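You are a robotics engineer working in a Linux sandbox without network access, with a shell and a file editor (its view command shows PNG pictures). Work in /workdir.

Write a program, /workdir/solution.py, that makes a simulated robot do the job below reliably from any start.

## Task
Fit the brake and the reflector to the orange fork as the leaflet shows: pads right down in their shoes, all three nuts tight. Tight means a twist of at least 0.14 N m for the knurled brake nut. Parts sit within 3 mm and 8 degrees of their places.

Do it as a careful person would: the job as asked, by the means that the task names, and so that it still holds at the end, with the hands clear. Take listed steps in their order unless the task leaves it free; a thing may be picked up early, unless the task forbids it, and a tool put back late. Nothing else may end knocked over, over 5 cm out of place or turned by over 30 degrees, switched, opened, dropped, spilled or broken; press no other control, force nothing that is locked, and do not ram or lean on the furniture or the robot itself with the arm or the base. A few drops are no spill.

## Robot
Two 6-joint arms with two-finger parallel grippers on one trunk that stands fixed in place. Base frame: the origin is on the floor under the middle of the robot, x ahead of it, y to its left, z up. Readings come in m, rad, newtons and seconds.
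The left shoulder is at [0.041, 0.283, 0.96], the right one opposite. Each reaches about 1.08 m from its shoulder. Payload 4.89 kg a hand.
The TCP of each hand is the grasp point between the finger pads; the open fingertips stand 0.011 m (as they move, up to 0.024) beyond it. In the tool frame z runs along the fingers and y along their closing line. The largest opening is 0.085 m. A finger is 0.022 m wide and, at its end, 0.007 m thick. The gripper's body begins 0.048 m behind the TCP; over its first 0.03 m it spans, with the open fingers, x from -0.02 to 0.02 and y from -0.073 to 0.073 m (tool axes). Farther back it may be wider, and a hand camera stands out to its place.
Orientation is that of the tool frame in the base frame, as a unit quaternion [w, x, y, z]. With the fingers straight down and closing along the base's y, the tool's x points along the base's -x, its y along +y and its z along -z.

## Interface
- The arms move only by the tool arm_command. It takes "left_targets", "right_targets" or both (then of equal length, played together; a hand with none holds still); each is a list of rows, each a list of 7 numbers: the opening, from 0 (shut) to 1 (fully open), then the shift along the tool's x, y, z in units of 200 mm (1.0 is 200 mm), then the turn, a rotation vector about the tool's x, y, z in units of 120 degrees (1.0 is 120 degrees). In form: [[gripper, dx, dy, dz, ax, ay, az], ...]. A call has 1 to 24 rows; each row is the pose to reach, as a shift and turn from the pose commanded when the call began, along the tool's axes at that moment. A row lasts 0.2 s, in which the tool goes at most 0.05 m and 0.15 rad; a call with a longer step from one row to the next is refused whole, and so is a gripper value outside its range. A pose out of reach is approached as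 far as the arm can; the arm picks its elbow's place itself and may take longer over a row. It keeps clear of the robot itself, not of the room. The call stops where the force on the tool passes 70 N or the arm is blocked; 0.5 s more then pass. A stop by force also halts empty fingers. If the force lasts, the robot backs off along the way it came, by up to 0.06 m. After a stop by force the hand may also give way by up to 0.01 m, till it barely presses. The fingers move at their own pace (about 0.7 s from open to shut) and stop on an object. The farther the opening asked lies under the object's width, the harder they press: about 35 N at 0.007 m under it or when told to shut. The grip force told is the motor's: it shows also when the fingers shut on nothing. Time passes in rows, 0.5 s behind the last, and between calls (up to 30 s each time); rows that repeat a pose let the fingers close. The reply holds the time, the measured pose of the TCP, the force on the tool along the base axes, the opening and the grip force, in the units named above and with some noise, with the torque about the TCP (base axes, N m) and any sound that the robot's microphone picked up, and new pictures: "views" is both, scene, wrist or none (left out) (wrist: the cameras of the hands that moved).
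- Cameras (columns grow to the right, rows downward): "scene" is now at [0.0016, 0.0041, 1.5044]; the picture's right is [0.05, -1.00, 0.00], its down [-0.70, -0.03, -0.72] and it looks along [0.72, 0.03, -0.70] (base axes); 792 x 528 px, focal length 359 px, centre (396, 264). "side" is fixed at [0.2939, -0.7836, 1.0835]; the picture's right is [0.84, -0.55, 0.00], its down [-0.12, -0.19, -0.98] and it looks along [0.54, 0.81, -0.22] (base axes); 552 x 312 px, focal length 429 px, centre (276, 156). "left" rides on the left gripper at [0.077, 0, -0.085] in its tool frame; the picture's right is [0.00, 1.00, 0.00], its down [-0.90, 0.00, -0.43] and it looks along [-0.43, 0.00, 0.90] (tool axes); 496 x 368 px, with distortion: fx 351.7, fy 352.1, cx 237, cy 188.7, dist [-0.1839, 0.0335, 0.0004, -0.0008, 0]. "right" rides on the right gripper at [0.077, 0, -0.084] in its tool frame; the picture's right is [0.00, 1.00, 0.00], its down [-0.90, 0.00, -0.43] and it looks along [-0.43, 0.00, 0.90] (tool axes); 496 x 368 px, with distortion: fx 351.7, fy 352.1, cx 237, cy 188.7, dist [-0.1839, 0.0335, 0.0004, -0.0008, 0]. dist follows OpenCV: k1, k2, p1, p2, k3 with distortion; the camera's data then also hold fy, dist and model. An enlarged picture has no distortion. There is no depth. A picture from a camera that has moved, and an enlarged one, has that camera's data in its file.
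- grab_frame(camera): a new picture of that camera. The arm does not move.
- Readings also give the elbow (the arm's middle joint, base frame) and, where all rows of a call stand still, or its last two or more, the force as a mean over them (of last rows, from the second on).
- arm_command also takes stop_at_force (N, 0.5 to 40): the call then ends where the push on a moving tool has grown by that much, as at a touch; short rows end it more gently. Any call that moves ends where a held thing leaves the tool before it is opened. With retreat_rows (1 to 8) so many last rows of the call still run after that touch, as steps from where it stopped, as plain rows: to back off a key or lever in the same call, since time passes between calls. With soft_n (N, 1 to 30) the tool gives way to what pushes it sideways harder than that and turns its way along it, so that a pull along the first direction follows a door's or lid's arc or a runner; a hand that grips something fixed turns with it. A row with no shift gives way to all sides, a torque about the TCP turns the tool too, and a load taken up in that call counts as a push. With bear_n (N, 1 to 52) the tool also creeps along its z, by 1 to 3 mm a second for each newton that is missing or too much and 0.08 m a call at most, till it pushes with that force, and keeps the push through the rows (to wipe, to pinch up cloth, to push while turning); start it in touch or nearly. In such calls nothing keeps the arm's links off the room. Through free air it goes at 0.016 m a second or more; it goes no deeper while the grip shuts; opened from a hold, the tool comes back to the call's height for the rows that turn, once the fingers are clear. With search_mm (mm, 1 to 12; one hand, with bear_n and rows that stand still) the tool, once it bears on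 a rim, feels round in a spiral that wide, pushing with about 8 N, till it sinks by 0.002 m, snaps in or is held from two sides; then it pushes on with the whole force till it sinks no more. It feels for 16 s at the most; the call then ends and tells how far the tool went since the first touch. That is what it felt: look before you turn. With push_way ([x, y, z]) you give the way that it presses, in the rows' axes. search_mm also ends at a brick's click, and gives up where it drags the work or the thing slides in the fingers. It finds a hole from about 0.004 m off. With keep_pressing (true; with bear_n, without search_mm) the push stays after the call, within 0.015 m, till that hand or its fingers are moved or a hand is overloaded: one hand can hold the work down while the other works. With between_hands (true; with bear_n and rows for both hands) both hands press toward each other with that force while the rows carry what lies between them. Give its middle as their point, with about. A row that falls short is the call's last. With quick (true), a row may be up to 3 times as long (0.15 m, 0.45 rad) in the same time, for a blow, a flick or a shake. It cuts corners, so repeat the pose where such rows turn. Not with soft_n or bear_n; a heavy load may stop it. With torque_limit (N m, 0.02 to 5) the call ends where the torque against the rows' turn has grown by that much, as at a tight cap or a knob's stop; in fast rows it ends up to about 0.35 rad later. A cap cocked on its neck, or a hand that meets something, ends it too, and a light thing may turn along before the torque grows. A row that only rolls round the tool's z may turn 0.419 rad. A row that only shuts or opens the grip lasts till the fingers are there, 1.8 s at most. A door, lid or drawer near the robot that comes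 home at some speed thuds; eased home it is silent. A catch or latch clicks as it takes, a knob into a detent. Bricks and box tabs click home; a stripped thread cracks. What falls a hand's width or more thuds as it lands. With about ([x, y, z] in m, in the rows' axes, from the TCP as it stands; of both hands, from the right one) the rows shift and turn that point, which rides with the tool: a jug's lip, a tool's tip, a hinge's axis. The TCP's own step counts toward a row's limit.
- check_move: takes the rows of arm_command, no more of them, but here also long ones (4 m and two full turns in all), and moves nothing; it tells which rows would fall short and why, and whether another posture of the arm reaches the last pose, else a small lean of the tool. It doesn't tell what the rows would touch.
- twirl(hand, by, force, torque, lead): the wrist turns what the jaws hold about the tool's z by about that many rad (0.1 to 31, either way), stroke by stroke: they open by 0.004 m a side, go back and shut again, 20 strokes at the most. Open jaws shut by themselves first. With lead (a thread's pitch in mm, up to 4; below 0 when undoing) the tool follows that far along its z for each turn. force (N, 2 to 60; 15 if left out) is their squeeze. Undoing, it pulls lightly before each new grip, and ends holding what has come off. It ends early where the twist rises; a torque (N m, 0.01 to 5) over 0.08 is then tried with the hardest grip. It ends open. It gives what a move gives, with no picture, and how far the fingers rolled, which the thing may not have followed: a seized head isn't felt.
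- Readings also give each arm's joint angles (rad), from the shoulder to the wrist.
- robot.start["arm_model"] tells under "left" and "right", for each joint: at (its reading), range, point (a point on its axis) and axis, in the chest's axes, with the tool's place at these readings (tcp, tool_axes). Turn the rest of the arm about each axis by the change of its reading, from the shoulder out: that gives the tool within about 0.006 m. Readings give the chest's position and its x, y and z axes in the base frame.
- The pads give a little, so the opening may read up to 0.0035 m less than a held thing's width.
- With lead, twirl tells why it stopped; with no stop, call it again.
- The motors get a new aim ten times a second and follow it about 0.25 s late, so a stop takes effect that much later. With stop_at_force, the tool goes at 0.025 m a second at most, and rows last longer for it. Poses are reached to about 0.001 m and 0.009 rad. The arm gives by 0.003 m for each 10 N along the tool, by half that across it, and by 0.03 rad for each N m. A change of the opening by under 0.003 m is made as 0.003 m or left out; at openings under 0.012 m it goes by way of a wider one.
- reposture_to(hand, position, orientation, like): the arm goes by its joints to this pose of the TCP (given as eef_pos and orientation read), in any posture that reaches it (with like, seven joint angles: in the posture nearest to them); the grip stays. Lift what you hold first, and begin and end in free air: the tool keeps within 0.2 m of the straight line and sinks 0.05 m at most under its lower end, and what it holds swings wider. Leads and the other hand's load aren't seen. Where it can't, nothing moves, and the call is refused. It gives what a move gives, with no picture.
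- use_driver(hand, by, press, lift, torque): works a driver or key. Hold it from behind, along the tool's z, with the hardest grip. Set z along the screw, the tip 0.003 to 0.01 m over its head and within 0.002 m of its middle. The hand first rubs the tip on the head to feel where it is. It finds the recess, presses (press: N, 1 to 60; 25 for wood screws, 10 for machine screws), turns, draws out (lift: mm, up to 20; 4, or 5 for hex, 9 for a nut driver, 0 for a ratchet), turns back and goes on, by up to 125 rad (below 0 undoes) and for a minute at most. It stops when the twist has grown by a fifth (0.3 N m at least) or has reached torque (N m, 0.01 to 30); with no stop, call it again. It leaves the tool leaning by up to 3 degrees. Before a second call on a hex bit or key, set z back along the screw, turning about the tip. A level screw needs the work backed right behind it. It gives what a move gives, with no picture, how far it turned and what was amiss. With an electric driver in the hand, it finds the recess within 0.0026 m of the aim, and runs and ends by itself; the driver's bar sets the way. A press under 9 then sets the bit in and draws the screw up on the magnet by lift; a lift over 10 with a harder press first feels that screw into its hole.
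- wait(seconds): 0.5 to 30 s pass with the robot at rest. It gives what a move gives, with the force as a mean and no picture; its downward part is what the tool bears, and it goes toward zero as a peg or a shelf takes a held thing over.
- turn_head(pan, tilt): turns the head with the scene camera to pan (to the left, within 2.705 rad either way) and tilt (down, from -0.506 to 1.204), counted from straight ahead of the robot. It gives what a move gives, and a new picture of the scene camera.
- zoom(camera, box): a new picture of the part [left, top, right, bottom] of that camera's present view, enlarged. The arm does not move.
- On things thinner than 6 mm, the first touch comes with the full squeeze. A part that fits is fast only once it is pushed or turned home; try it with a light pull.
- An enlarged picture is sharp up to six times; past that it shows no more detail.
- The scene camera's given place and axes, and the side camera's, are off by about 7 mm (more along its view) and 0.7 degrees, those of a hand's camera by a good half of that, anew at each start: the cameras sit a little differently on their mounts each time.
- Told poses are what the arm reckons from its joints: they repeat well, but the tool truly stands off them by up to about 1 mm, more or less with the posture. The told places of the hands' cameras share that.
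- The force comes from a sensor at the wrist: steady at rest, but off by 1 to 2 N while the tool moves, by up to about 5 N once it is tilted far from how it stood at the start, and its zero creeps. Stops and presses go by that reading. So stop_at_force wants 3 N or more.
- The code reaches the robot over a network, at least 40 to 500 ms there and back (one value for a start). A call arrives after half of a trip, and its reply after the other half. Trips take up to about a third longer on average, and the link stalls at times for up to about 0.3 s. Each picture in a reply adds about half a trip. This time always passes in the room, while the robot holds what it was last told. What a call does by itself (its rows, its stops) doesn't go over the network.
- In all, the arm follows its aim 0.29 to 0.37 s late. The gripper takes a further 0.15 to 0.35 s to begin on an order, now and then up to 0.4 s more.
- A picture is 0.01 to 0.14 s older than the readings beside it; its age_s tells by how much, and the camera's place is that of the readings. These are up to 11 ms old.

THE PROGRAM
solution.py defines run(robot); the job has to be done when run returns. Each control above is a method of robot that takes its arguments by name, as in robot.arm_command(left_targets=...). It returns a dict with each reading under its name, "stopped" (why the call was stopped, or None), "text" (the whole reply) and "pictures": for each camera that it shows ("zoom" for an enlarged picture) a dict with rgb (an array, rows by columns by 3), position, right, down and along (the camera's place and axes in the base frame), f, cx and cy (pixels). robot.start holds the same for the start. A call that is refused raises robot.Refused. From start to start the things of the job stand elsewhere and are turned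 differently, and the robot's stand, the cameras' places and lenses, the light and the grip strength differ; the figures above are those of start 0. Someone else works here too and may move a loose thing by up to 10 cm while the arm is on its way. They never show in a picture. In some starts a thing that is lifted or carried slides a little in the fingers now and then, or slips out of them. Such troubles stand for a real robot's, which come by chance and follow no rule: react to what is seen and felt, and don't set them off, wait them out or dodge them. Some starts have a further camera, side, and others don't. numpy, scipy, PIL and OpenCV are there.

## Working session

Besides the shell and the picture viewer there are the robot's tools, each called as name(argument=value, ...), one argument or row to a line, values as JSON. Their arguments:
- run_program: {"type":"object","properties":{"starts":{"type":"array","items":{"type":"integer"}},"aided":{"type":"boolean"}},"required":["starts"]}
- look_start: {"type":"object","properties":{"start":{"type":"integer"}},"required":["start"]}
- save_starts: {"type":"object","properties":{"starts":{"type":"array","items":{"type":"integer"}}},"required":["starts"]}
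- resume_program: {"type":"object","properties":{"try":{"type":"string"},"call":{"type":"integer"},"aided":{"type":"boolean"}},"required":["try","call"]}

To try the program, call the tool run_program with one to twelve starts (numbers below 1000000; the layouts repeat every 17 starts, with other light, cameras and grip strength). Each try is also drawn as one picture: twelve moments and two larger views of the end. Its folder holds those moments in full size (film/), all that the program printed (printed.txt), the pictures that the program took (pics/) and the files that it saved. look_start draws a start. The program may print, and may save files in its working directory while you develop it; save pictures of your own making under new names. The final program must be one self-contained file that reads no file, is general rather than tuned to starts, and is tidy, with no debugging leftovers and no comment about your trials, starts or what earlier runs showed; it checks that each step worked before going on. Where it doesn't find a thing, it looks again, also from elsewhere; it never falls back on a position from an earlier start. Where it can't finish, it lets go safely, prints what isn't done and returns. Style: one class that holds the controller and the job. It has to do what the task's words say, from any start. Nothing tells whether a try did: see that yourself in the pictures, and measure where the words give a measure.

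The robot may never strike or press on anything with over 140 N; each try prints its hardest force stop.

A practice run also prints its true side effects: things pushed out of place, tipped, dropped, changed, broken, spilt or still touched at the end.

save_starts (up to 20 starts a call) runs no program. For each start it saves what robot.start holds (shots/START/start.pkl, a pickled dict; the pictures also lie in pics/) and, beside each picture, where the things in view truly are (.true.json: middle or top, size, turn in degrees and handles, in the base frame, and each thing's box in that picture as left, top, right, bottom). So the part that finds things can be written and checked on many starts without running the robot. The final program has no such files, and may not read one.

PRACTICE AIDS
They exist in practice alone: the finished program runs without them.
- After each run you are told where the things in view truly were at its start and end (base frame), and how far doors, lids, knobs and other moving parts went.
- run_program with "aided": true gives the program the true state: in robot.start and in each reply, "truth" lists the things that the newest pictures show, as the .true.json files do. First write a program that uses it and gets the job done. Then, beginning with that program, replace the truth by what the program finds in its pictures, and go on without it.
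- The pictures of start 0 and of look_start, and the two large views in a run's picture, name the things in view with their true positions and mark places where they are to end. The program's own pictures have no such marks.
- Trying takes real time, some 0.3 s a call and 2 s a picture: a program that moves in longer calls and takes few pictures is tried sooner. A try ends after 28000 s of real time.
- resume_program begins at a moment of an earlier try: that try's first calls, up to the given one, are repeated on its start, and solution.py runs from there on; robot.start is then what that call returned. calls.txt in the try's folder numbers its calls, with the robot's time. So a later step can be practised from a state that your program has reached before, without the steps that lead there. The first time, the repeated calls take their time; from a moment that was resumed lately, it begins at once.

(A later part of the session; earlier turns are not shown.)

View /tmp/m.png

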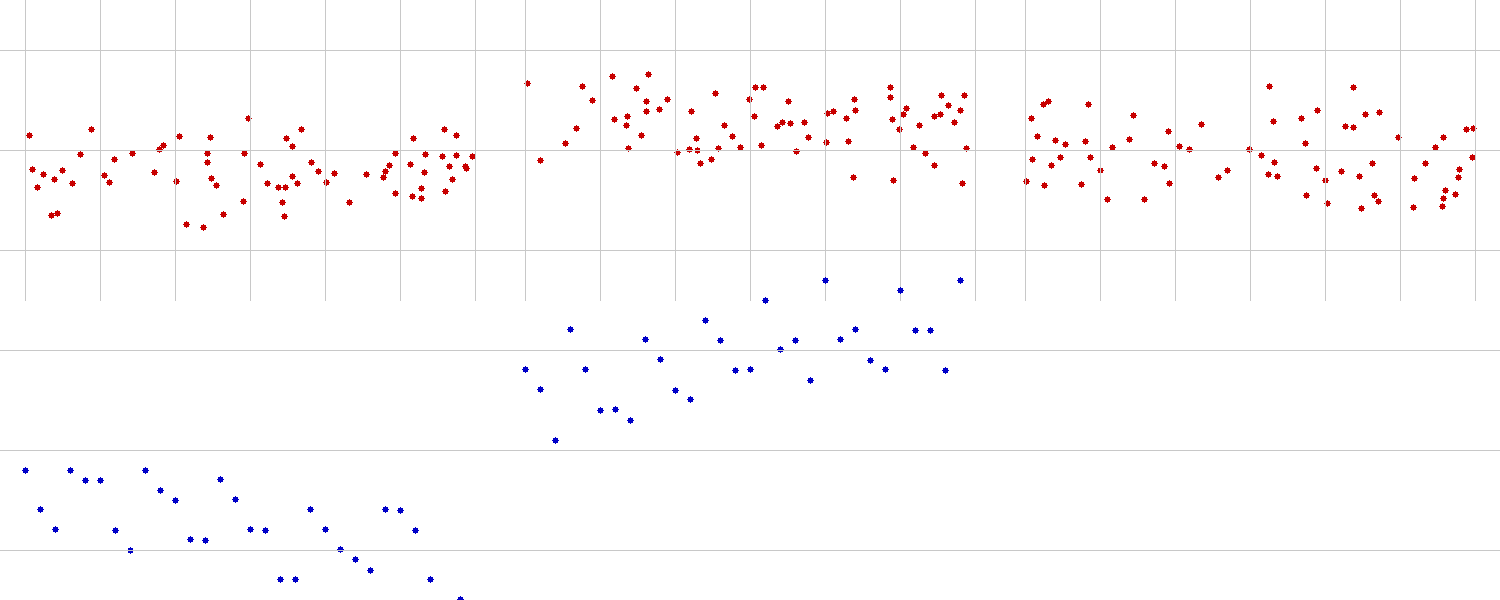

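```bash
cd /workdir && ls -la . src dev runs 2>/dev/null | head -120 && wc -l src/*
```

```text
.:
total 92
drwxr-xr-x  8 agent agent  4096 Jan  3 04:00 .
drwxr-xr-x 22 root  root   4096 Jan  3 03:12 ..
drwxr-xr-x  3 agent agent  4096 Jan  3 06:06 dev
drwxr-xr-x  2 agent agent  4096 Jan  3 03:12 pics
drwxr-xr-x 25 agent agent  4096 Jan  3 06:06 runs
drwxr-xr-x 19 agent agent  4096 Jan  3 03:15 shots
-rw-r--r--  1 agent agent 54178 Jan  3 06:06 solution.py
drwxr-xr-x  2 agent agent  4096 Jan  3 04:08 src
drwxr-xr-x  3 agent agent  4096 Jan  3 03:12 start0

dev:
total 148
drwxr-xr-x 3 agent agent  4096 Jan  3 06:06 .
drwxr-xr-x 8 agent agent  4096 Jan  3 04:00 ..
drwxr-xr-x 2 agent agent  4096 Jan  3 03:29 __pycache__
-rw-r--r-- 1 agent agent  2365 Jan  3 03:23 ba.py
-rw-r--r-- 1 agent agent  5957 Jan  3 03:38 edge.py
-rw-r--r-- 1 agent agent   558 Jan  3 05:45 go.py
-rw-r--r-- 1 agent agent  3503 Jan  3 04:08 harness.py
-rw-r--r-- 1 agent agent 50012 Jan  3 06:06 job.py
-rw-r--r-- 1 agent agent  2013 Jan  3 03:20 kin.py
-rw-r--r-- 1 agent agent  3887 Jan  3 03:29 lib.py
-rwxr-xr-x 1 agent agent   299 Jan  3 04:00 make.sh
-rw-r--r-- 1 agent agent  1862 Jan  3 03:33 meas.py
-rw-r--r-- 1 agent agent   757 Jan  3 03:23 mont.py
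-rw-r--r-- 1 agent agent  1458 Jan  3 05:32 off.py
-rw-r--r-- 1 agent agent  2467 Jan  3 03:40 shapes1.py
-rw-r--r-- 1 agent agent  2727 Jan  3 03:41 shapes2.py
-rw-r--r-- 1 agent agent  1278 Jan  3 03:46 shapes3.py
-rw-r--r-- 1 agent agent   544 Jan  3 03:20 t1.py
-rw-r--r-- 1 agent agent   589 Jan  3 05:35 x1.py
-rw-r--r-- 1 agent agent   784 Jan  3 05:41 x2.py
-rw-r--r-- 1 agent agent   842 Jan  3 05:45 x3.py
-rw-r--r-- 1 agent agent   859 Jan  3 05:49 x4.py
-rw-r--r-- 1 agent agent   819 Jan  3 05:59 x5.py
-rw-r--r-- 1 agent agent   617 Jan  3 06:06 x6.py

runs:
total 100
drwxr-xr-x 25 agent agent 4096 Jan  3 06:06 .
drwxr-xr-x  8 agent agent 4096 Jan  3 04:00 ..
drwxr-xr-x  4 agent agent 4096 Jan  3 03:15 002_start0
drwxr-xr-x  4 agent agent 4096 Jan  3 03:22 003_start0
drwxr-xr-x  4 agent agent 4096 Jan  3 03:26 004_start0
drwxr-xr-x  4 agent agent 4096 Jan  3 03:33 005_start12
drwxr-xr-x  4 agent agent 4096 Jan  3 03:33 005_start14
drwxr-xr-x  4 agent agent 4096 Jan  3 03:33 005_start2
drwxr-xr-x  4 agent agent 4096 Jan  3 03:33 005_start3
drwxr-xr-x  4 agent agent 4096 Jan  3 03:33 005_start4
drwxr-xr-x  4 agent agent 4096 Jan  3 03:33 005_start5
drwxr-xr-x  4 agent agent 4096 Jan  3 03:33 005_start6
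drwxr-xr-x  4 agent agent 4096 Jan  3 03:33 005_start7
drwxr-xr-x  4 agent agent 4096 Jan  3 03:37 006_start0
drwxr-xr-x  4 agent agent 4096 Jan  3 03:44 007_start0
drwxr-xr-x  4 agent agent 4096 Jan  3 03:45 008_start0
drwxr-xr-x  4 agent agent 4096 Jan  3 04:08 009_start0
drwxr-xr-x  4 agent agent 4096 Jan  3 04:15 010_start0
drwxr-xr-x  4 agent agent 4096 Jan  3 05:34 011_start0
drwxr-xr-x  4 agent agent 4096 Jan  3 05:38 012_start0
drwxr-xr-x  4 agent agent 4096 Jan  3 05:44 013_start0
drwxr-xr-x  4 agent agent 4096 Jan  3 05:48 014_start0
drwxr-xr-x  4 agent agent 4096 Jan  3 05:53 015_start0
drwxr-xr-x  4 agent agent 4096 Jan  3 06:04 016_start0
drwxr-xr-x  4 agent agent 4096 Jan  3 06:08 017_start0

src:
total 64
drwxr-xr-x 2 agent agent  4096 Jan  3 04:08 .
drwxr-xr-x 8 agent agent  4096 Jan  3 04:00 ..
-rw-r--r-- 1 agent agent  7778 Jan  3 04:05 a_geom.py
-rw-r--r-- 1 agent agent  4788 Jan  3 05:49 b_kit.py
-rw-r--r-- 1 agent agent 11484 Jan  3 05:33 c_vision.py
-rw-r--r-- 1 agent agent 10466 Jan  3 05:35 d_control.py
-rw-r--r-- 1 agent agent 15496 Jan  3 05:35 e_job.py
  193 src/a_geom.py
  103 src/b_kit.py
  209 src/c_vision.py
  193 src/d_control.py
  283 src/e_job.py
  981 total
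```

```bash
cd /workdir && cat src/a_geom.py src/b_kit.py
```

```text
"""Fit the rim brake and the reflector to the fork in its jig.

Lengths are in mm, angles in rad, and a pose is a 4 x 4 matrix. The kit's frame
lies on the board, midway between the two brake studs, with x toward the crown.
A part's frame lies at its leading end, with z up once it is fitted.
"""
import itertools
from types import SimpleNamespace as Record

import cv2
import numpy as np
from numpy.linalg import inv, norm
from scipy.optimize import least_squares
from scipy.spatial.transform import Rotation

HANDS = ("left", "right")
DEG = np.pi / 180
UP = np.array([0.0, 0.0, 1.0])
SHOULDERS = {"left": np.array([60, 420, 960]), "right": np.array([60, -420, 960])}


# ------------------------------------------------------------------ poses and arms

def unit(v):
    return v / np.maximum(norm(v, axis=-1, keepdims=True), 1e-12)


def twist(values):
    """Poses from rows of a shift and a rotation vector."""
    values = np.asarray(values, float)
    poses = np.broadcast_to(np.eye(4), values.shape[:-1] + (4, 4)).copy()
    poses[..., :3, :3] = Rotation.from_rotvec(values[..., 3:]).as_matrix()
    poses[..., :3, 3] = values[..., :3]
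    return poses


def untwist(pose):
    return np.r_[pose[:3, 3], Rotation.from_matrix(pose[:3, :3]).as_rotvec()]


def shift(x=0.0, y=0.0, z=0.0):
    return twist([x, y, z, 0, 0, 0])


def turn(x=0.0, y=0.0, z=0.0):
    return twist([0, 0, 0, x, y, z])


def from_axes(x, y, z, origin):
    pose = np.eye(4)
    pose[:3] = np.column_stack([x, y, z, origin])
    left, _, right = np.linalg.svd(pose[:3, :3])
    pose[:3, :3] = left @ right
    return pose


def carry(pose, points):
    """Points given in a pose's frame, in the frame around it; takes a stack of poses too."""
    return points @ np.swapaxes(pose[..., :3, :3], -1, -2) + pose[..., None, :3, 3]


def leaning(lean, heading):
    """The tool leaning toward a heading, its closing line level and its camera on top."""
    return turn(z=heading) @ turn(y=-lean) @ turn(x=np.pi)


def wrist_joints(hand, tools):
    """Where the three joints of the wrist lie at these tool poses, from the hand back to the forearm."""
    side = 1 if hand == "right" else -1
    last = tools[..., :3, 3] - 242 * tools[..., :3, 2]
    way = last - SHOULDERS[hand]
    pan = np.arctan2(way[..., 1], way[..., 0]) - side * np.arcsin(np.minimum(1, 134 / norm(way[..., :2], axis=-1)))
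    across = np.stack([-np.sin(pan), np.cos(pan), 0 * pan], -1)
    middle = last - 100 * unit(np.cross(tools[..., :3, 2], across))
    return np.stack([last, middle, middle - side * 134 * across], -2)


def posture(hand, tools):
    """The roll of the last joint at these tool poses, and the reach to spare (below 0: none)."""
    last, middle, first = np.moveaxis(wrist_joints(hand, tools), -2, 0)
    roll = np.arctan2(((last - middle) * tools[..., :3, 1]).sum(-1), ((middle - last) * tools[..., :3, 0]).sum(-1))
    bent = abs((unit(middle - first) * tools[..., :3, 2]).sum(-1)) < 0.92
    return roll, np.where(bent, 816 - norm(first - SHOULDERS[hand], axis=-1), -1.0)


def reach(hand, tools):
    """The reach to spare, or below 0 where the last joint is too near its stop."""
    roll, spare = posture(hand, tools)
    return np.where(abs(roll) < 3.0, spare, -1.0)


# ------------------------------------------------------------------ shapes

def circle(radius, x=0.0, y=0.0, corners=32):
    angles = (np.arange(corners) + 0.5) * 2 * np.pi / corners
    return np.c_[x + radius * np.cos(angles), y + radius * np.sin(angles)]


def oblong(x0, x1, y0, y1):
    return np.array([(x0, y0), (x1, y0), (x1, y1), (x0, y1)], float)


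def prism(outline, z0, z1, upper=None, axes=(0, 1, 2)):
    """A convex solid between two outlines."""
    ends = (outline, z0), (outline if upper is None else upper, z1)
    return [np.c_[np.array(flat, float), np.full(len(flat), z)][:, axes] for flat, z in ends]


def box(x0, x1, y0, y1, z0, z1):
    return prism(oblong(x0, x1, y0, y1), z0, z1)


def rod(radius, z0, z1, x=0.0, y=0.0, tip=None):
    return prism(circle(radius, x, y), z0, z1, circle(tip or radius, x, y))


def rim(outline, z):
    """An edge in an upward face, such as the mouth of a hole."""
    return prism(outline, z, z)[:1]


def moved(pose, pieces):
    return [[carry(pose, end) for end in piece] for piece in pieces]


def make_shape(pieces, step=1.5):
    """Convex solids, and points along their edges with the two faces that meet there."""
    solids, edges = [], []
    for piece in pieces:
        low, high = piece[0], piece[-1]
        low_next, high_next, n = np.roll(low, -1, 0), np.roll(high, -1, 0), len(low)
        if len(piece) == 1:
            up = unit(np.cross(low[1] - low[0], low[2] - low[1]))
            edges += [(a, b, up, up, False, -1) for a, b in zip(low, low_next)]
            continue
        lid = np.cross(low[1] - low[0], low[2] - low[1])
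        faces = unit(np.vstack([np.cross(low_next - low, high - low), lid, lid]))
        anchors, corners = np.vstack([low, low[0], high[0]]), np.vstack(piece)
        middle = corners.mean(0)
        faces *= np.sign(((anchors - middle) * faces).sum(1))[:, None]
        for i in range(n):
            edges += [(low[i], low_next[i], faces[i], faces[n], False, len(solids)),
                      (high[i], high_next[i], faces[i], faces[n + 1], False, len(solids)),
                      (low[i], high[i], faces[i], faces[(i - 1) % n], n > 12, len(solids))]
        solids.append(Record(faces=faces, levels=(faces * anchors).sum(1), middle=middle,
                             radius=norm(corners - middle, axis=1).max()))
    start, end, face_a, face_b, smooth, owner = (np.array(column) for column in zip(*edges))
    counts = np.maximum(1, np.round(norm(end - start, axis=1) / step)).astype(int)
    edge = np.repeat(np.arange(len(start)), counts)
    part = np.concatenate([(np.arange(count) + 0.5) / count for count in counts])
    points = start[edge] + (end - start)[edge] * part[:, None]
    bare = np.ones(len(points), bool)
    for index, solid in enumerate(solids):
        bare &= np.isin(owner[edge], (index, -1)) | (outside([solid], points) > 0.1)
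    edge = edge[bare]
    return Record(solids=solids, points=points[bare], along=unit(end - start)[edge],
                  face_a=face_a[edge], face_b=face_b[edge], smooth=smooth[edge])


def outside(solids, points):
    """About how far each point lies outside the solids."""
    return np.min([(points @ solid.faces.T - solid.levels).max(-1) for solid in solids], 0)


def filling(shape, count):
    """Points spread evenly through a shape."""
    cloud = np.random.default_rng(0).uniform(shape.points.min(0), shape.points.max(0), (40 * count, 3))
    return cloud[outside(shape.solids, cloud) < 0][:count]


def hidden(solids, points, eye):
    """Which points have one of the solids between themselves and the eye."""
    covered, rays = np.zeros(len(points), bool), unit(points - eye)
    for solid in solids:
        offset = solid.middle - eye
        near = np.flatnonzero(offset @ offset - (rays @ offset) ** 2 < solid.radius ** 2)
        if len(near):
            rate = (eye - points[near]) @ solid.faces.T
            cross = (solid.levels - 0.08 - points[near] @ solid.faces.T) / np.where(rate, rate, 1e-9)
            covered[near] |= np.where(rate < 0, cross, 0).max(1).clip(0) < np.where(rate < 0, 1, cross).min(1)
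    return covered


def finger_tip(gap):
    """How far the fingertips stand beyond the TCP."""
    return 24 - 13 * (max(gap - 10, 0) / 75) ** 2


def finger_boxes(gap):
    """The finger on the tool's +y side, as boxes."""
    tip, half = finger_tip(gap), gap / 2
    return [(-11, 11, half, half + 7, tip - 38, tip), (-8, 8, half, half + 14, tip - 50, tip - 9),
            (-20, 20, half, half + 27, -50, tip - 42)]


# ------------------------------------------------------------------ the kit

def brake_arm(side):
    """The cradle arm has its shoe on the side +1, the clamp arm on the side -1."""
    pieces = [rod(11.5, 0, 16), rod(1.4, -3.3, 0, x=-9),
              prism([(0, -8.4), (42, -7.2), (42, 6.1), (0, 8.4)], 6.9, 16),
              prism([(42, -7.2), (102.5, 2.2), (102.5, 9.5), (42, 6.1)], 6.9, 16),
              prism(circle(3, 30, 11, 16), 4, 16.3, axes=(0, 2, 1)), box(25.6, 34.4, -13.6, -6, 6.5, 15.5),
              box(21, 39, 16.3, 19.5, -33, 16), box(21, 39, 16.3, 24.1, -35, -33),
              prism([(21, 19.5), (23.5, 19.5), (25, 24.1), (21, 24.1)], -33, 16),
              prism([(39, 19.5), (36.5, 19.5), (35, 24.1), (39, 24.1)], -33, 16),
              box(96, 107.7, 0, 11.8, 5.6, 17) if side > 0 else prism(circle(5.7, 97.6, 5.9, 6), 16, 19.8)]
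    return moved(np.diag([1, side, 1, 1]), pieces) + [rim(circle(5.1), 16)]


def pad():
    whole = [(-6, -3.93), (6, -3.93), (3.8, 3.93), (-3.8, 3.93)]
    end = [(-4.8, -3.05), (4.8, -3.05), (2.55, 3.05), (-2.55, 3.05)]
    return [prism(end, 0, 1.8, whole), prism(whole, 2, 58), prism(whole, 58.2, 60, end)]


def booster():
    angles = np.linspace(-122, 122, 25) * DEG
    spine = np.c_[29.9 + 51.7 * np.cos(angles), 50 * np.sin(angles)]
    out = 8.9 * unit(np.c_[50 * np.cos(angles), 51.7 * np.sin(angles)])
    inner, outer = spine - out, spine + out
    return ([prism([inner[i], outer[i], outer[i + 1], inner[i + 1]], 0, 5) for i in range(len(angles) - 1)]
            + [piece for y in (-42, 42) for piece in (rod(9, 0, 5, y=y), rim(circle(3.5, y=y), 5))])


def reflector():
    body = [(28, -22), (32, -26), (60, -26), (64, -22), (64, 22), (60, 26), (32, 26), (28, 22)]
    return [box(-9, 29, -9, 9, 0, 3), prism(body, 0, 8), box(30.4, 61.5, -23.5, 23.5, 8, 10.1),
            rim(circle(3.5), 3), rim(circle(2.95, 19), 3)]


def ring(radius, height):
    return [rod(radius, 0, height), rim(circle(3.95), height)]


def boss():
    return [box(-14, 12, -11, 11, -5, 0), rod(4, 0, 15.7), rod(3, 15.7, 41.2), rod(3, 41.2, 43, tip=2),
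            rim(oblong(-11, -7, -2, 2), 0)]


def crown():
    return [box(-10, 52, -9.4, 9.4, -8, 0), rod(3, 0, 11.5), rod(3, 11.5, 13, tip=2), rod(2.5, 0, 5.5, x=19)]


def rest():
    return [rod(6, 0, 42), rod(4, 42, 50), box(69, 81, -15, 15, 0, 47)]


def pocket():
    return [box(-11, 11, -8.7, 8.7, 0, 14), rim(oblong(-7, 7, -4.7, 4.7), 14)]


def tubes(radius, height, *bends):
    """Level tubes from each point of the board to the next."""
    return [moved(shift(x0, y0, height) @ turn(z=np.arctan2(y1 - y0, x1 - x0)) @ turn(y=np.pi / 2),
                  [prism(circle(radius, corners=16), 0, np.hypot(x1 - x0, y1 - y0))])[0]
            for (x0, y0), (x1, y1) in zip(bends, bends[1:])]


def make_thing(name, pieces, pose, **more):
    """Something on the board, with a thinned cloud of its points for keeping clear of it."""
    shape = make_shape(pieces)
    cloud = shape.points[np.unique(np.round(shape.points / 2), axis=0, return_index=True)[1]]
    return Record(name=name, pieces=pieces, shape=shape, pose=pose, cloud=cloud, **more)


def make_part(name, pieces, colour, home, sites, is_round=False, stands=()):
    """A loose part. Each site is a point between two faces to grip, their heading and their distance."""
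    part = make_thing(name, pieces, home, colour=colour, sites=sites, is_round=is_round, stands=stands, fitted=False)
    part.filling = filling(part.shape, 70)
    part.middle = shift(*part.filling.mean(0))
    part.size = norm(part.shape.points - part.middle[:3, 3], axis=1).max()
    return part


def make_seat(base, pose, depth, drop=0.0):
    """A place on a base, reached straight down through `depth`, the last `drop` of it by gravity."""
    return Record(base=base, pose=pose, depth=depth, drop=drop)


def ground(points):
    """The height to stay above at these points of the kit's frame, allowing for clutter off the board."""
    aside, back = abs(points[..., 0]), points[..., 1]
    zones = [aside > 690, back > 150, (aside > 460) & (back > -60), (aside < 226) & (abs(back) < 70),
             (aside < 424) & (back > -239)]
    return np.select(zones, [1000, 260, 130, 6, 0], -9)


BENCH_HEIGHT = 740
NEAR, FAR, CROWN = shift(0, -42, 66), shift(0, 42, 66), shift(135, 0, 68)
STUDS = moved(NEAR, boss()) + moved(FAR, boss()) + moved(CROWN, crown())
LEGS = [tube for side in (-1, 1) for tube in tubes(11.5, 48, *np.array(
    [(-240, 52), (70, 46), (95, 39), (113, 22), (119, 0)]) * [1, side])]
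PLATE = [box(-190, 225, -68, 68, 0, 6)]
JIG = (LEGS + PLATE + tubes(18, 48, (120, 0), (255, 0)) + [box(75, 87, -7, 7, 6, 96), box(202, 220, -22, 22, 6, 72)]
       + [box(-178, -150, y - 17, y + 17, 6, 67) for y in (-51, 51)])
```

```bash
cd /workdir && cat src/c_vision.py src/d_control.py
```

```text
# ------------------------------------------------------------------ pictures

def make_view(picture, mount=np.eye(4), screens=()):
    """An undistorted picture with its camera, and the shapes that stand in its way."""
    told = from_axes(picture["right"], picture["down"], picture["along"], 1000 * np.array(picture["position"]))
    image = cv2.GaussianBlur(np.log(picture["rgb"].astype("f4") + 25), (0, 0), 0.7)
    return Record(rgb=picture["rgb"], image=image, told=told, camera=told @ mount, f=picture["f"],
                  centre=np.array([picture["cx"], picture["cy"]]) - 0.5, screens=list(screens), edges=None)


def project(view, points):
    local = (points - view.camera[:3, 3]) @ view.camera[:3, :3]
    return local[..., :2] / np.maximum(local[..., 2:], 1) * view.f + view.centre


def in_frame(view, pixels):
    return ((pixels > 3) & (pixels < np.array(view.rgb.shape[1::-1]) - 4)).all(-1)


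def pixel_index(view, pixels):
    index = np.clip(pixels + 0.5, 0, np.array(view.rgb.shape[1::-1]) - 1).astype(int)
    return index[..., 1], index[..., 0]


def pixels_per_mm(view, point):
    return view.f / norm(point - view.camera[:3, 3])


def calibrate(views):
    """How a hand's camera truly sits on its mount, from the points that several views share.

    Gives that pose and the points, or None where the views share too few.
    """
    sift, features, pairs = cv2.SIFT_create(contrastThreshold=0.015), [], []
    for view in views:
        spots, looks = sift.detectAndCompute(cv2.cvtColor(view.rgb, cv2.COLOR_RGB2GRAY), None)
        if len(spots) > 10:
            flat = (np.array([spot.pt for spot in spots]) - 0.25 - view.centre) / view.f
            features.append((view.told, np.c_[flat, np.ones(len(flat))], looks))
    for (told_a, rays_a, looks_a), (told_b, rays_b, looks_b) in itertools.combinations(features, 2):
        if norm((told_a - told_b)[:3, 3]) > 20:
            pairs += [(told_a, rays_a[best.queryIdx], told_b, rays_b[best.trainIdx])
                      for best, second in cv2.BFMatcher().knnMatch(looks_a, looks_b, k=2)
                      if best.distance < 0.7 * second.distance]
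    if len(pairs) < 60:
        return None
    told_a, rays_a, told_b, rays_b = (np.array(column) for column in zip(*pairs))

    def crossings(values):
        a, b = told_a @ twist(values), told_b @ twist(values)
        way_a, way_b = np.einsum("nij,nj->ni", a[:, :3, :3], rays_a), np.einsum("nij,nj->ni", b[:, :3, :3], rays_b)
        across, base = np.cross(way_a, way_b), (b - a)[:, :3, 3]
        depth = (np.cross(base, way_b) * across).sum(1) / (across ** 2).sum(1)
        return (unit(across) * base).sum(1) * 220 / depth, a[:, :3, 3] + way_a * depth[:, None], depth

    values, usual = np.zeros(6), np.repeat([50, 0.1], 3)
    misses, _, depth = crossings(values)
    sound = (abs(misses) < 12) & (depth > 80) & (depth < 450)
    for scale in (3, 1, 0.3):
        values = least_squares(lambda v: np.r_[crossings(v)[0][sound], v / usual], values,
                               loss="cauchy", f_scale=scale, x_scale=usual).x
    misses, points, _ = crossings(values)
    points = points[sound & (abs(misses) < 0.5)]
    return (twist(values), points) if len(points) > 50 else None


def visible(view, shape, pose, screens=()):
    """The numbers of the shape's edge points that show in a view."""
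    eye = view.camera[None, :3, 3]
    own_eye = carry(inv(pose), eye)[0]
    sight = unit(own_eye - shape.points)
    front_a, front_b = (sight * shape.face_a).sum(1) > 0, (sight * shape.face_b).sum(1) > 0
    seen = np.flatnonzero(np.where(shape.smooth, front_a != front_b, front_a | front_b)
                          & (abs((sight * shape.along).sum(1)) < 0.96)
                          & in_frame(view, project(view, carry(pose, shape.points))))
    for other, place in [(shape, pose), *view.screens, *screens]:
        points = carry(inv(place) @ pose, shape.points[seen])
        seen = seen[~hidden(other.solids, points, carry(inv(place), eye)[0])]
    return seen


def edge_distances(view):
    """For each of eight directions, how far each pixel is from an edge that runs that way."""
    if view.edges is None:
        smooth = cv2.GaussianBlur(view.image, (0, 0), 1.0)
        dx, dy = (cv2.Sobel(smooth, cv2.CV_32F, *order) * 1000 for order in ((1, 0), (0, 1)))
        level = max(2.5 * np.median(np.hypot(dx, dy).max(2)), 120)
        on_edge = cv2.Canny(dx.astype("i2"), dy.astype("i2"), 0.7 * level, 1.4 * level, L2gradient=True) > 0
        way = np.arctan2(-2 * (dx * dy).sum(2), (dy ** 2 - dx ** 2).sum(2))
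        view.edges = np.array([
            cv2.distanceTransform(np.uint8(~(on_edge & (np.cos(way - k * np.pi / 4) > 0.7))), cv2.DIST_L2, 3)
            for k in range(8)])
    return view.edges


def edge_scores(views, shape, poses, tolerance, screens=()):
    """For poses much like the first, the share of the shape's edges that the pictures bear out."""
    hits = [np.zeros((len(poses), 10))]
    for view in views:
        seen = visible(view, shape, poses[0], screens)
        seen = seen[::1 + len(seen) // 250]
        pixels = project(view, carry(poses, shape.points[seen]))
        way = project(view, carry(poses, shape.points[seen] + shape.along[seen])) - pixels
        sector = np.round(np.arctan2(way[..., 1], way[..., 0]) * 8 / np.pi).astype(int) % 8
        distance = edge_distances(view)[(sector, *pixel_index(view, pixels))]
        hits.append(1 / (1 + (distance / max(1, tolerance * pixels_per_mm(view, poses[0, :3, 3]))) ** 2))
    return np.hstack(hits).mean(1)


def edge_planes(view, shape, pose, seen, span):
    """Seek a picture's edge within span of each point: planes through the eye, and their weights."""
    points = carry(pose, shape.points[seen])
    pixels = project(view, points)
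    along = unit(project(view, points + shape.along[seen] @ pose[:3, :3].T) - pixels)
    across, scale = along[:, ::-1] * [-1, 1], pixels_per_mm(view, points.mean(0))
    width = max(span * scale, 2)
    steps, profile = np.arange(-np.ceil(width) - 1.5, np.ceil(width) + 1.6, 0.5), 0
    for aside in np.array([-1, 0, 1]) * max(1, 0.4 * scale):
        grid = (pixels[:, None] + across[:, None] * steps[:, None] + along[:, None] * aside).astype("f4")
        profile = profile + cv2.remap(view.image, grid, None, cv2.INTER_LINEAR, borderMode=cv2.BORDER_REPLICATE) / 3
    slope, steps = norm(profile[:, 2:] - profile[:, :-2], axis=2), steps[2:-2]
    before, here, after = slope[:, :-2], slope[:, 1:-1], slope[:, 2:]
    merit = np.where((here >= before) & (here >= after), np.sqrt(here) * np.exp(-(steps / width) ** 2), 0)
    best = np.arange(len(seen)), merit.argmax(1)
    offset = steps[best[1]] + 0.25 * (before - after)[best] / np.minimum((before - 2 * here + after)[best], -1e-9)
    level = ((pixels - view.centre) * across).sum(1) + offset
    planes = unit(np.c_[across, -level / view.f]) @ view.camera[:3, :3].T
    return planes, np.where(merit[best] > 0, np.minimum(1, here[best] / 0.08), 0)


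def fit(views, shape, guess, slack, about=None, screens=()):
    """The pose near a guess at which a shape's edges lie on those in the pictures, and how well.

    slack is the likely error of the guess, along and about the axes of the frame `about`.
    """
    about = guess if about is None else about
    slack, rest, rng = np.maximum(slack, 1e-4), inv(about) @ guess, np.random.default_rng(0)
    extent = max(norm(carry(rest, shape.points).std(0)), 4)
    tolerance, herd = slack[:3].max() / 2, np.zeros((1, 6))
    spread = 1.3 * slack
    while tolerance > 0.3:
        herd = np.vstack([herd, herd[rng.integers(len(herd), size=700)] + spread * rng.normal(size=(700, 6))])
        scores = edge_scores(views, shape, about @ twist(herd) @ rest, tolerance, screens)
        herd = herd[np.argsort(0.002 * ((herd / slack) ** 2).sum(1) - scores)[:25]]
        spread = np.minimum(0.5 * slack, tolerance * np.repeat([1, 1 / extent], 3))
        tolerance *= 0.65
    values = herd[0]
    for span in (1.2, 0.8, 0.6, 0.4, 0.4):
        pose, rows = about @ twist(values) @ rest, [np.zeros((0, 8))]
        for view in views:
            seen = visible(view, shape, pose, screens)
            if len(seen):
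                planes, weights = edge_planes(view, shape, pose, seen, span)
                points = carry(pose, shape.points[seen])
                own, arms = planes @ about[:3, :3], carry(inv(about), points) - values[:3]
                misses = ((points - view.camera[:3, 3]) * planes).sum(1)
                rows.append(np.c_[own, np.cross(arms, own), misses, weights])
        rows, change = np.vstack(rows), np.zeros(6)
        slopes, misses, weights = rows[:, :6], rows[:, 6], rows[:, 7]
        for _ in range(5):
            weighed = slopes.T * weights ** 2 / (1 + ((misses + slopes @ change) * 3 / span) ** 2) / 0.5 ** 2
            change = -np.linalg.solve(weighed @ slopes + np.diag(slack ** -2), weighed @ misses + values / slack ** 2)
        values = values + change
    pose = about @ twist(values) @ rest
    return pose, edge_scores(views, shape, pose[None], 0.4, screens)[0]


def tint(view, colour):
    """How much each pixel has a colour, from 0 to 1; most of them count against the board's wood."""
    red, green, blue = cv2.split(view.image)
    warmth, redness, yellowness = (hue - np.median(hue) for hue in (red - blue, red - green, green - blue))
    shade = {"orange": (red - blue - 0.8) / 0.3, "blue": (blue - red - 0.05) / 0.2,
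             "grey": (-warmth - 0.06) / 0.15, "red": (redness - 0.25) / 0.25,
             "brass": (yellowness - 0.1) / 0.2}[colour]
    return shade.clip(0, 1)


def hunt(views, cues, poses, jitter, coarse, count=4):
    """Up to `count` unlike poses, bred from the given ones, that put points on blobs of their colour.

    cues are pairs of a colour and points in the thing's frame; jitter weighs the base's six axes.
    """
    rng, middle = np.random.default_rng(0), np.vstack([points for _, points in cues]).mean(0)
    corners = np.vstack([points[:12] for _, points in cues])
    extent = max(norm(corners.std(0)), 6)
    tints = [(view, points, tint(view, colour)) for view in views for colour, points in cues]
    for blur in np.geomspace(coarse, coarse / 6, 9):
        scores = np.zeros(len(poses))
        for view, points, shade in tints:
            scale = pixels_per_mm(view, poses[:, :3, 3].mean(0))
            blobs = (cv2.GaussianBlur(shade, (0, 0), 0.6 * blur * scale)
                     - cv2.GaussianBlur(shade, (0, 0), (1.2 * blur + 0.6 * coarse) * scale))
            pixels = project(view, carry(poses, points))
            scores += (blobs[pixel_index(view, pixels)] * in_frame(view, pixels)).mean(1) / len(tints)
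        order = np.argsort(-scores)[:3000]
        marks, leaders = carry(poses[order], corners), []
        while len(order) and len(leaders) < 4 * count:
            leaders.append(order[0])
            unlike = norm(marks - marks[0], axis=2).mean(1) > 0.4 * extent
            order, marks = order[unlike], marks[unlike]
        best, scores = poses[leaders], scores[leaders]
        steps = twist(rng.normal(size=(200 * len(best), 6)) * jitter * blur * np.repeat([0.7, 0.7 / extent], 3))
        poses = np.repeat(best, 200, 0)
        pivots = carry(poses, middle[None])[:, 0]
        steps[:, :3, 3] += pivots - np.einsum("nij,nj->ni", steps[:, :3, :3], pivots)
        poses = np.vstack([best, steps @ poses])
    return best[:count], scores[:count]


# ------------------------------------------------------------------ the robot and the job

class BrakeFitter:
    """Drives the two arms and does the leaflet's steps. A RuntimeError ends the job."""

    def __init__(self, robot):
        self.robot, self.reply = robot, robot.start
        self.aim = {hand: self.tool(hand) for hand in HANDS}
        self.opening = {hand: self.gap(hand) for hand in HANDS}
        self.lens = {hand: robot.start["pictures"][hand] for hand in HANDS}
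        self.eye = {hand: inv(self.tool(hand)) @ make_view(self.lens[hand]).told for hand in HANDS}
        self.mount = {hand: np.eye(4) for hand in HANDS}
        self.hand = self.load = self.grip = self.kit = None
        self.lay_out()

    # ---- readings

    def tool(self, hand):
        w, x, y, z = self.reply[f"{hand}_orientation"]
        return twist(np.r_[1000 * np.array(self.reply[f"{hand}_eef_pos"]), Rotation.from_quat([x, y, z, w]).as_rotvec()])

    def gap(self, hand):
        return 1000 * self.reply[f"{hand}_finger_gap"]

    def force(self):
        return np.array(self.reply[f"{self.hand}_wrist_force"])

    # ---- motion of the hand in use

    def play(self, steps, **options):
        """Go through pairs of a tool pose and an opening; gives why that was stopped, or None."""
        hand = self.hand
        for first in range(0, len(steps), 20):
            batch, back = steps[first:first + 20], inv(self.aim[hand])
            rows = [[min(1.0, opening / 85), *(untwist(back @ pose) / np.repeat([200, 120 * DEG], 3)).tolist()]
                    for pose, opening in batch]
            self.reply = self.robot.arm_command(**{f"{hand}_targets": rows}, **options)
            self.aim[hand], self.opening[hand] = batch[-1]
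            stray = untwist(inv(self.aim[hand]) @ self.tool(hand))
            if self.reply["stopped"] or norm(stray[:3]) > 1.2 or norm(stray[3:]) > 0.012:
                self.aim[hand] = self.tool(hand)
            if self.reply["stopped"]:
                return self.reply["stopped"]
        return None

    def follow(self, poses, **options):
        return self.play([(pose, self.opening[self.hand]) for pose in poses], **options)

    def line(self, start, goal, step=40):
        """Poses along a straight way, each within one row of the last."""
        way, swing = (goal - start)[:3, 3], untwist(inv(start) @ goal)[3:]
        count = int(max(norm(way) / step, norm(swing) / 0.13)) + 1
        return [shift(*way * part) @ start @ turn(*swing * part) for part in np.arange(1, count + 1) / count]

    def move(self, goal, step=40, **options):
        return self.follow(self.line(self.aim[self.hand], goal, step), **options)

    def settle(self, goal, point):
        """Bring a point that rides on the tool as near to its place at the goal as the arm's steps allow."""
        for _ in range(3):
            miss = (point - carry(self.tool(self.hand) @ inv(goal), point[None]))[0]
            if abs(miss).max() < 0.6:
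                break
            self.move(shift(*np.round(miss)) @ self.aim[self.hand])

    def set_opening(self, opening):
        self.play([(self.aim[self.hand], opening)])

    def crossing(self, start, goal):
        """Poses between two in free air, spinning the way round that the last joint allows."""
        leans, spins = [], []
        for pose in (start, goal):
            hinge = np.cross(-UP, pose[:3, 2])
            leans.append(unit(hinge) * np.arctan2(norm(hinge), -pose[2, 2]))
            upright = turn(*-leans[-1]) @ pose
            spins.append(np.arctan2(upright[1, 0], upright[0, 0]))
        way, swing = (goal - start)[:3, 3], leans[1] - leans[0]
        for spin in (spins[1] - spins[0] + np.pi) % (2 * np.pi) - np.pi + np.array([0, -2, 2]) * np.pi:
            count = int(max(norm(way) / 36, (norm(swing) + abs(spin)) / 0.13)) + 1
            poses = np.array([shift(*start[:3, 3] + way * part) @ turn(*leans[0] + swing * part)
                              @ turn(z=spins[0] + spin * part) @ turn(x=np.pi) for part in np.linspace(0, 1, count + 1)])
            if abs(np.diff(posture(self.hand, poses)[0])).max() < 1.5:
                return poses
        raise RuntimeError("the wrist has no way to its next pose")

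    def travel(self, goal):
        """Rise as far as needed, cross, and come down to the goal; gives why that was stopped, or None."""
        start = self.aim[self.hand]
        level, cloud = self.crossing(start, goal), self.obstacles()
        for floor in min(start[2, 3], goal[2, 3]) + np.arange(0, 301, 15):
            poses = level.copy()
            poses[:, 2, 3] = np.maximum(poses[:, 2, 3], floor)
            for _ in range(40):
                poses[posture(self.hand, poses)[1] < 2, 0, 3] -= 3
            between = [pose for a, b in zip(poses, poses[1:]) for pose in self.line(a, b, 12)]
            if self.kit is None or all(self.clearance(self.hand, inv(self.kit) @ pose, 85 if self.load is None else
                                                      self.gap(self.hand), cloud, self.load) > 7 for pose in between):
                break
        stops = [start, *poses, goal]
        return self.follow([pose for a, b in zip(stops, stops[1:]) if abs(a - b).max() > 1e-3
                            for pose in self.line(a, b, 45)] or [goal])

    def use(self, hand):
        """Make this the hand in use, with the other one out of the way."""
        if self.hand not in (None, hand):
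            self.park()
        self.hand = hand

    def park(self):
        side = 1 if self.hand == "left" else -1
        self.travel(shift(560, 400 * side, 1040) @ leaning(0.2, -0.9 * side))

    # ---- keeping clear

    def things(self, *left_out):
        return [thing for thing in self.fixtures + self.parts
                if thing.pose is not None and not any(thing is other for other in (self.load, *left_out))]

    def obstacles(self, *left_out):
        return np.vstack([carry(thing.pose, thing.cloud) for thing in self.things(*left_out)])

    def clearance(self, hand, tool, gap, cloud, load=None):
        """About how far the hand and wrist stay from the cloud and the ground, all in the kit's frame."""
        boxes = np.array(finger_boxes(gap) + [(-20, 20, 0, gap / 2 + 31, -78, -48), (-38, 38, 0, 63, -165, -78),
                                              (40, 100, 0, 45, -118, -68), (-46, 46, 0, 46, -290, -165)])
        middles, halves = (boxes[:, 1::2] + boxes[:, ::2]) / 2, (boxes[:, 1::2] - boxes[:, ::2]) / 2
        corners = (middles[:, None] + halves[:, None] * list(itertools.product((-1, 1), repeat=3))).reshape(-1, 3)
        corners = carry(tool, np.vstack([corners, corners * [1, -1, 1]]))
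        joints = carry(inv(self.kit), wrist_joints(hand, self.kit @ tool))
        lowest = np.vstack([corners] + [joints + 62 * np.array(way) for way in
                                        ((0, 0, -1), (1, 0, 0), (-1, 0, 0), (0, 1, 0))])
        least = (lowest[:, 2] - ground(lowest)).min()
        low = cloud[cloud[:, 2] > lowest[:, 2].min() - 12]
        if len(low):
            least = min(least, norm(low[:, None] - joints, axis=2).min() - 62)
            near = carry(inv(tool), low)
            near = near[(abs(near[:, :2]) < 112).all(1) & (near[:, 2] < 36)]
            near[:, 1] = abs(near[:, 1])
            least = (abs(near[:, None] - middles) - halves).max(2).min(initial=least)
        if load is not None:
            least = min(least, self.part_clearance(load, tool @ self.grip, cloud))
        return least

    def part_clearance(self, part, pose, cloud):
        near = carry(inv(pose), cloud[norm(cloud - (pose @ part.middle)[:3, 3], axis=1) < part.size + 12])
        points = carry(pose, part.cloud)
        return outside(part.shape.solids, near).min(initial=(points[:, 2] - ground(points)).min())

    # ---- looking

    def look(self, point=None, half=None):
        """A view from the hand in use, whole or enlarged to show `half` mm each way from a point."""
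        hand, lens = self.hand, self.lens[self.hand]
        size = np.array(lens["rgb"].shape[1::-1], float)
        centre = extent = size / 2
        if point is not None:
            local = carry(inv(self.tool(hand) @ self.eye[hand] @ self.mount[hand]), point[None])[0]
            flat = local[:2] / local[2]
            bent = flat * (1 + lens["dist"][0] * (flat @ flat) + lens["dist"][1] * (flat @ flat) ** 2)
            extent = size * np.clip(lens["f"] * half / local[2] / size[1], 1 / 11, 0.5)
            centre = np.clip(bent * lens["f"] + [lens["cx"], lens["cy"]], extent, size - extent)
        shown = self.robot.zoom(camera=hand, box=[*(centre - extent).tolist(), *(centre + extent).tolist()])
        finger = [box(*sides) for sides in finger_boxes(self.gap(hand))]
        fingers = make_shape(finger + moved(turn(z=np.pi), finger), 50)
        return make_view(shown["pictures"]["zoom"], self.mount[hand], [(fingers, self.tool(hand))])

    def vantages(self, hand, point, distance):
        """Tool poses that the hand can take with its camera on a point, from unlike sides and distances."""
        side, cloud = (-1 if hand == "left" else 1), self.obstacles()
        for lean, heading, farther in ((25, 40, 0.2), (50, 35, -0.1), (45, 100, 0.15), (-5, 100, -0.1), (-5, 35, 0.1),
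                                       (62, 70, 0.1), (62, 35, 0.25), (45, 65, -0.1), (25, 75, 0)):
            pose = leaning(lean * DEG, side * heading * DEG)
            pose = shift(*point - (pose @ self.eye[hand] @ shift(z=distance * (1 + farther)))[:3, 3]) @ pose
            if reach(hand, pose) > 4 and self.clearance(hand, inv(self.kit) @ pose, 85, cloud) > 20:
                yield pose

    def inspect(self, point, half, count, distance=210):
        """Views of a point of the kit's frame from several sides."""
        point, views = carry(self.kit, np.array([point]))[0], []
        self.opening[self.hand] = 85
        for pose in itertools.islice(self.vantages(self.hand, point, distance), count):
            self.travel(pose)
            views.append(self.look(point, half))
        return views

    def screens(self, *left_out):
        """What may hide a thing from the camera."""
        screens = [(thing.shape, self.kit @ thing.pose) for thing in self.things(*left_out)]
        if self.load is not None and not any(self.load is other for other in left_out):
            screens.append((self.load.shape, self.tool(self.hand) @ self.grip))
        return screens
```

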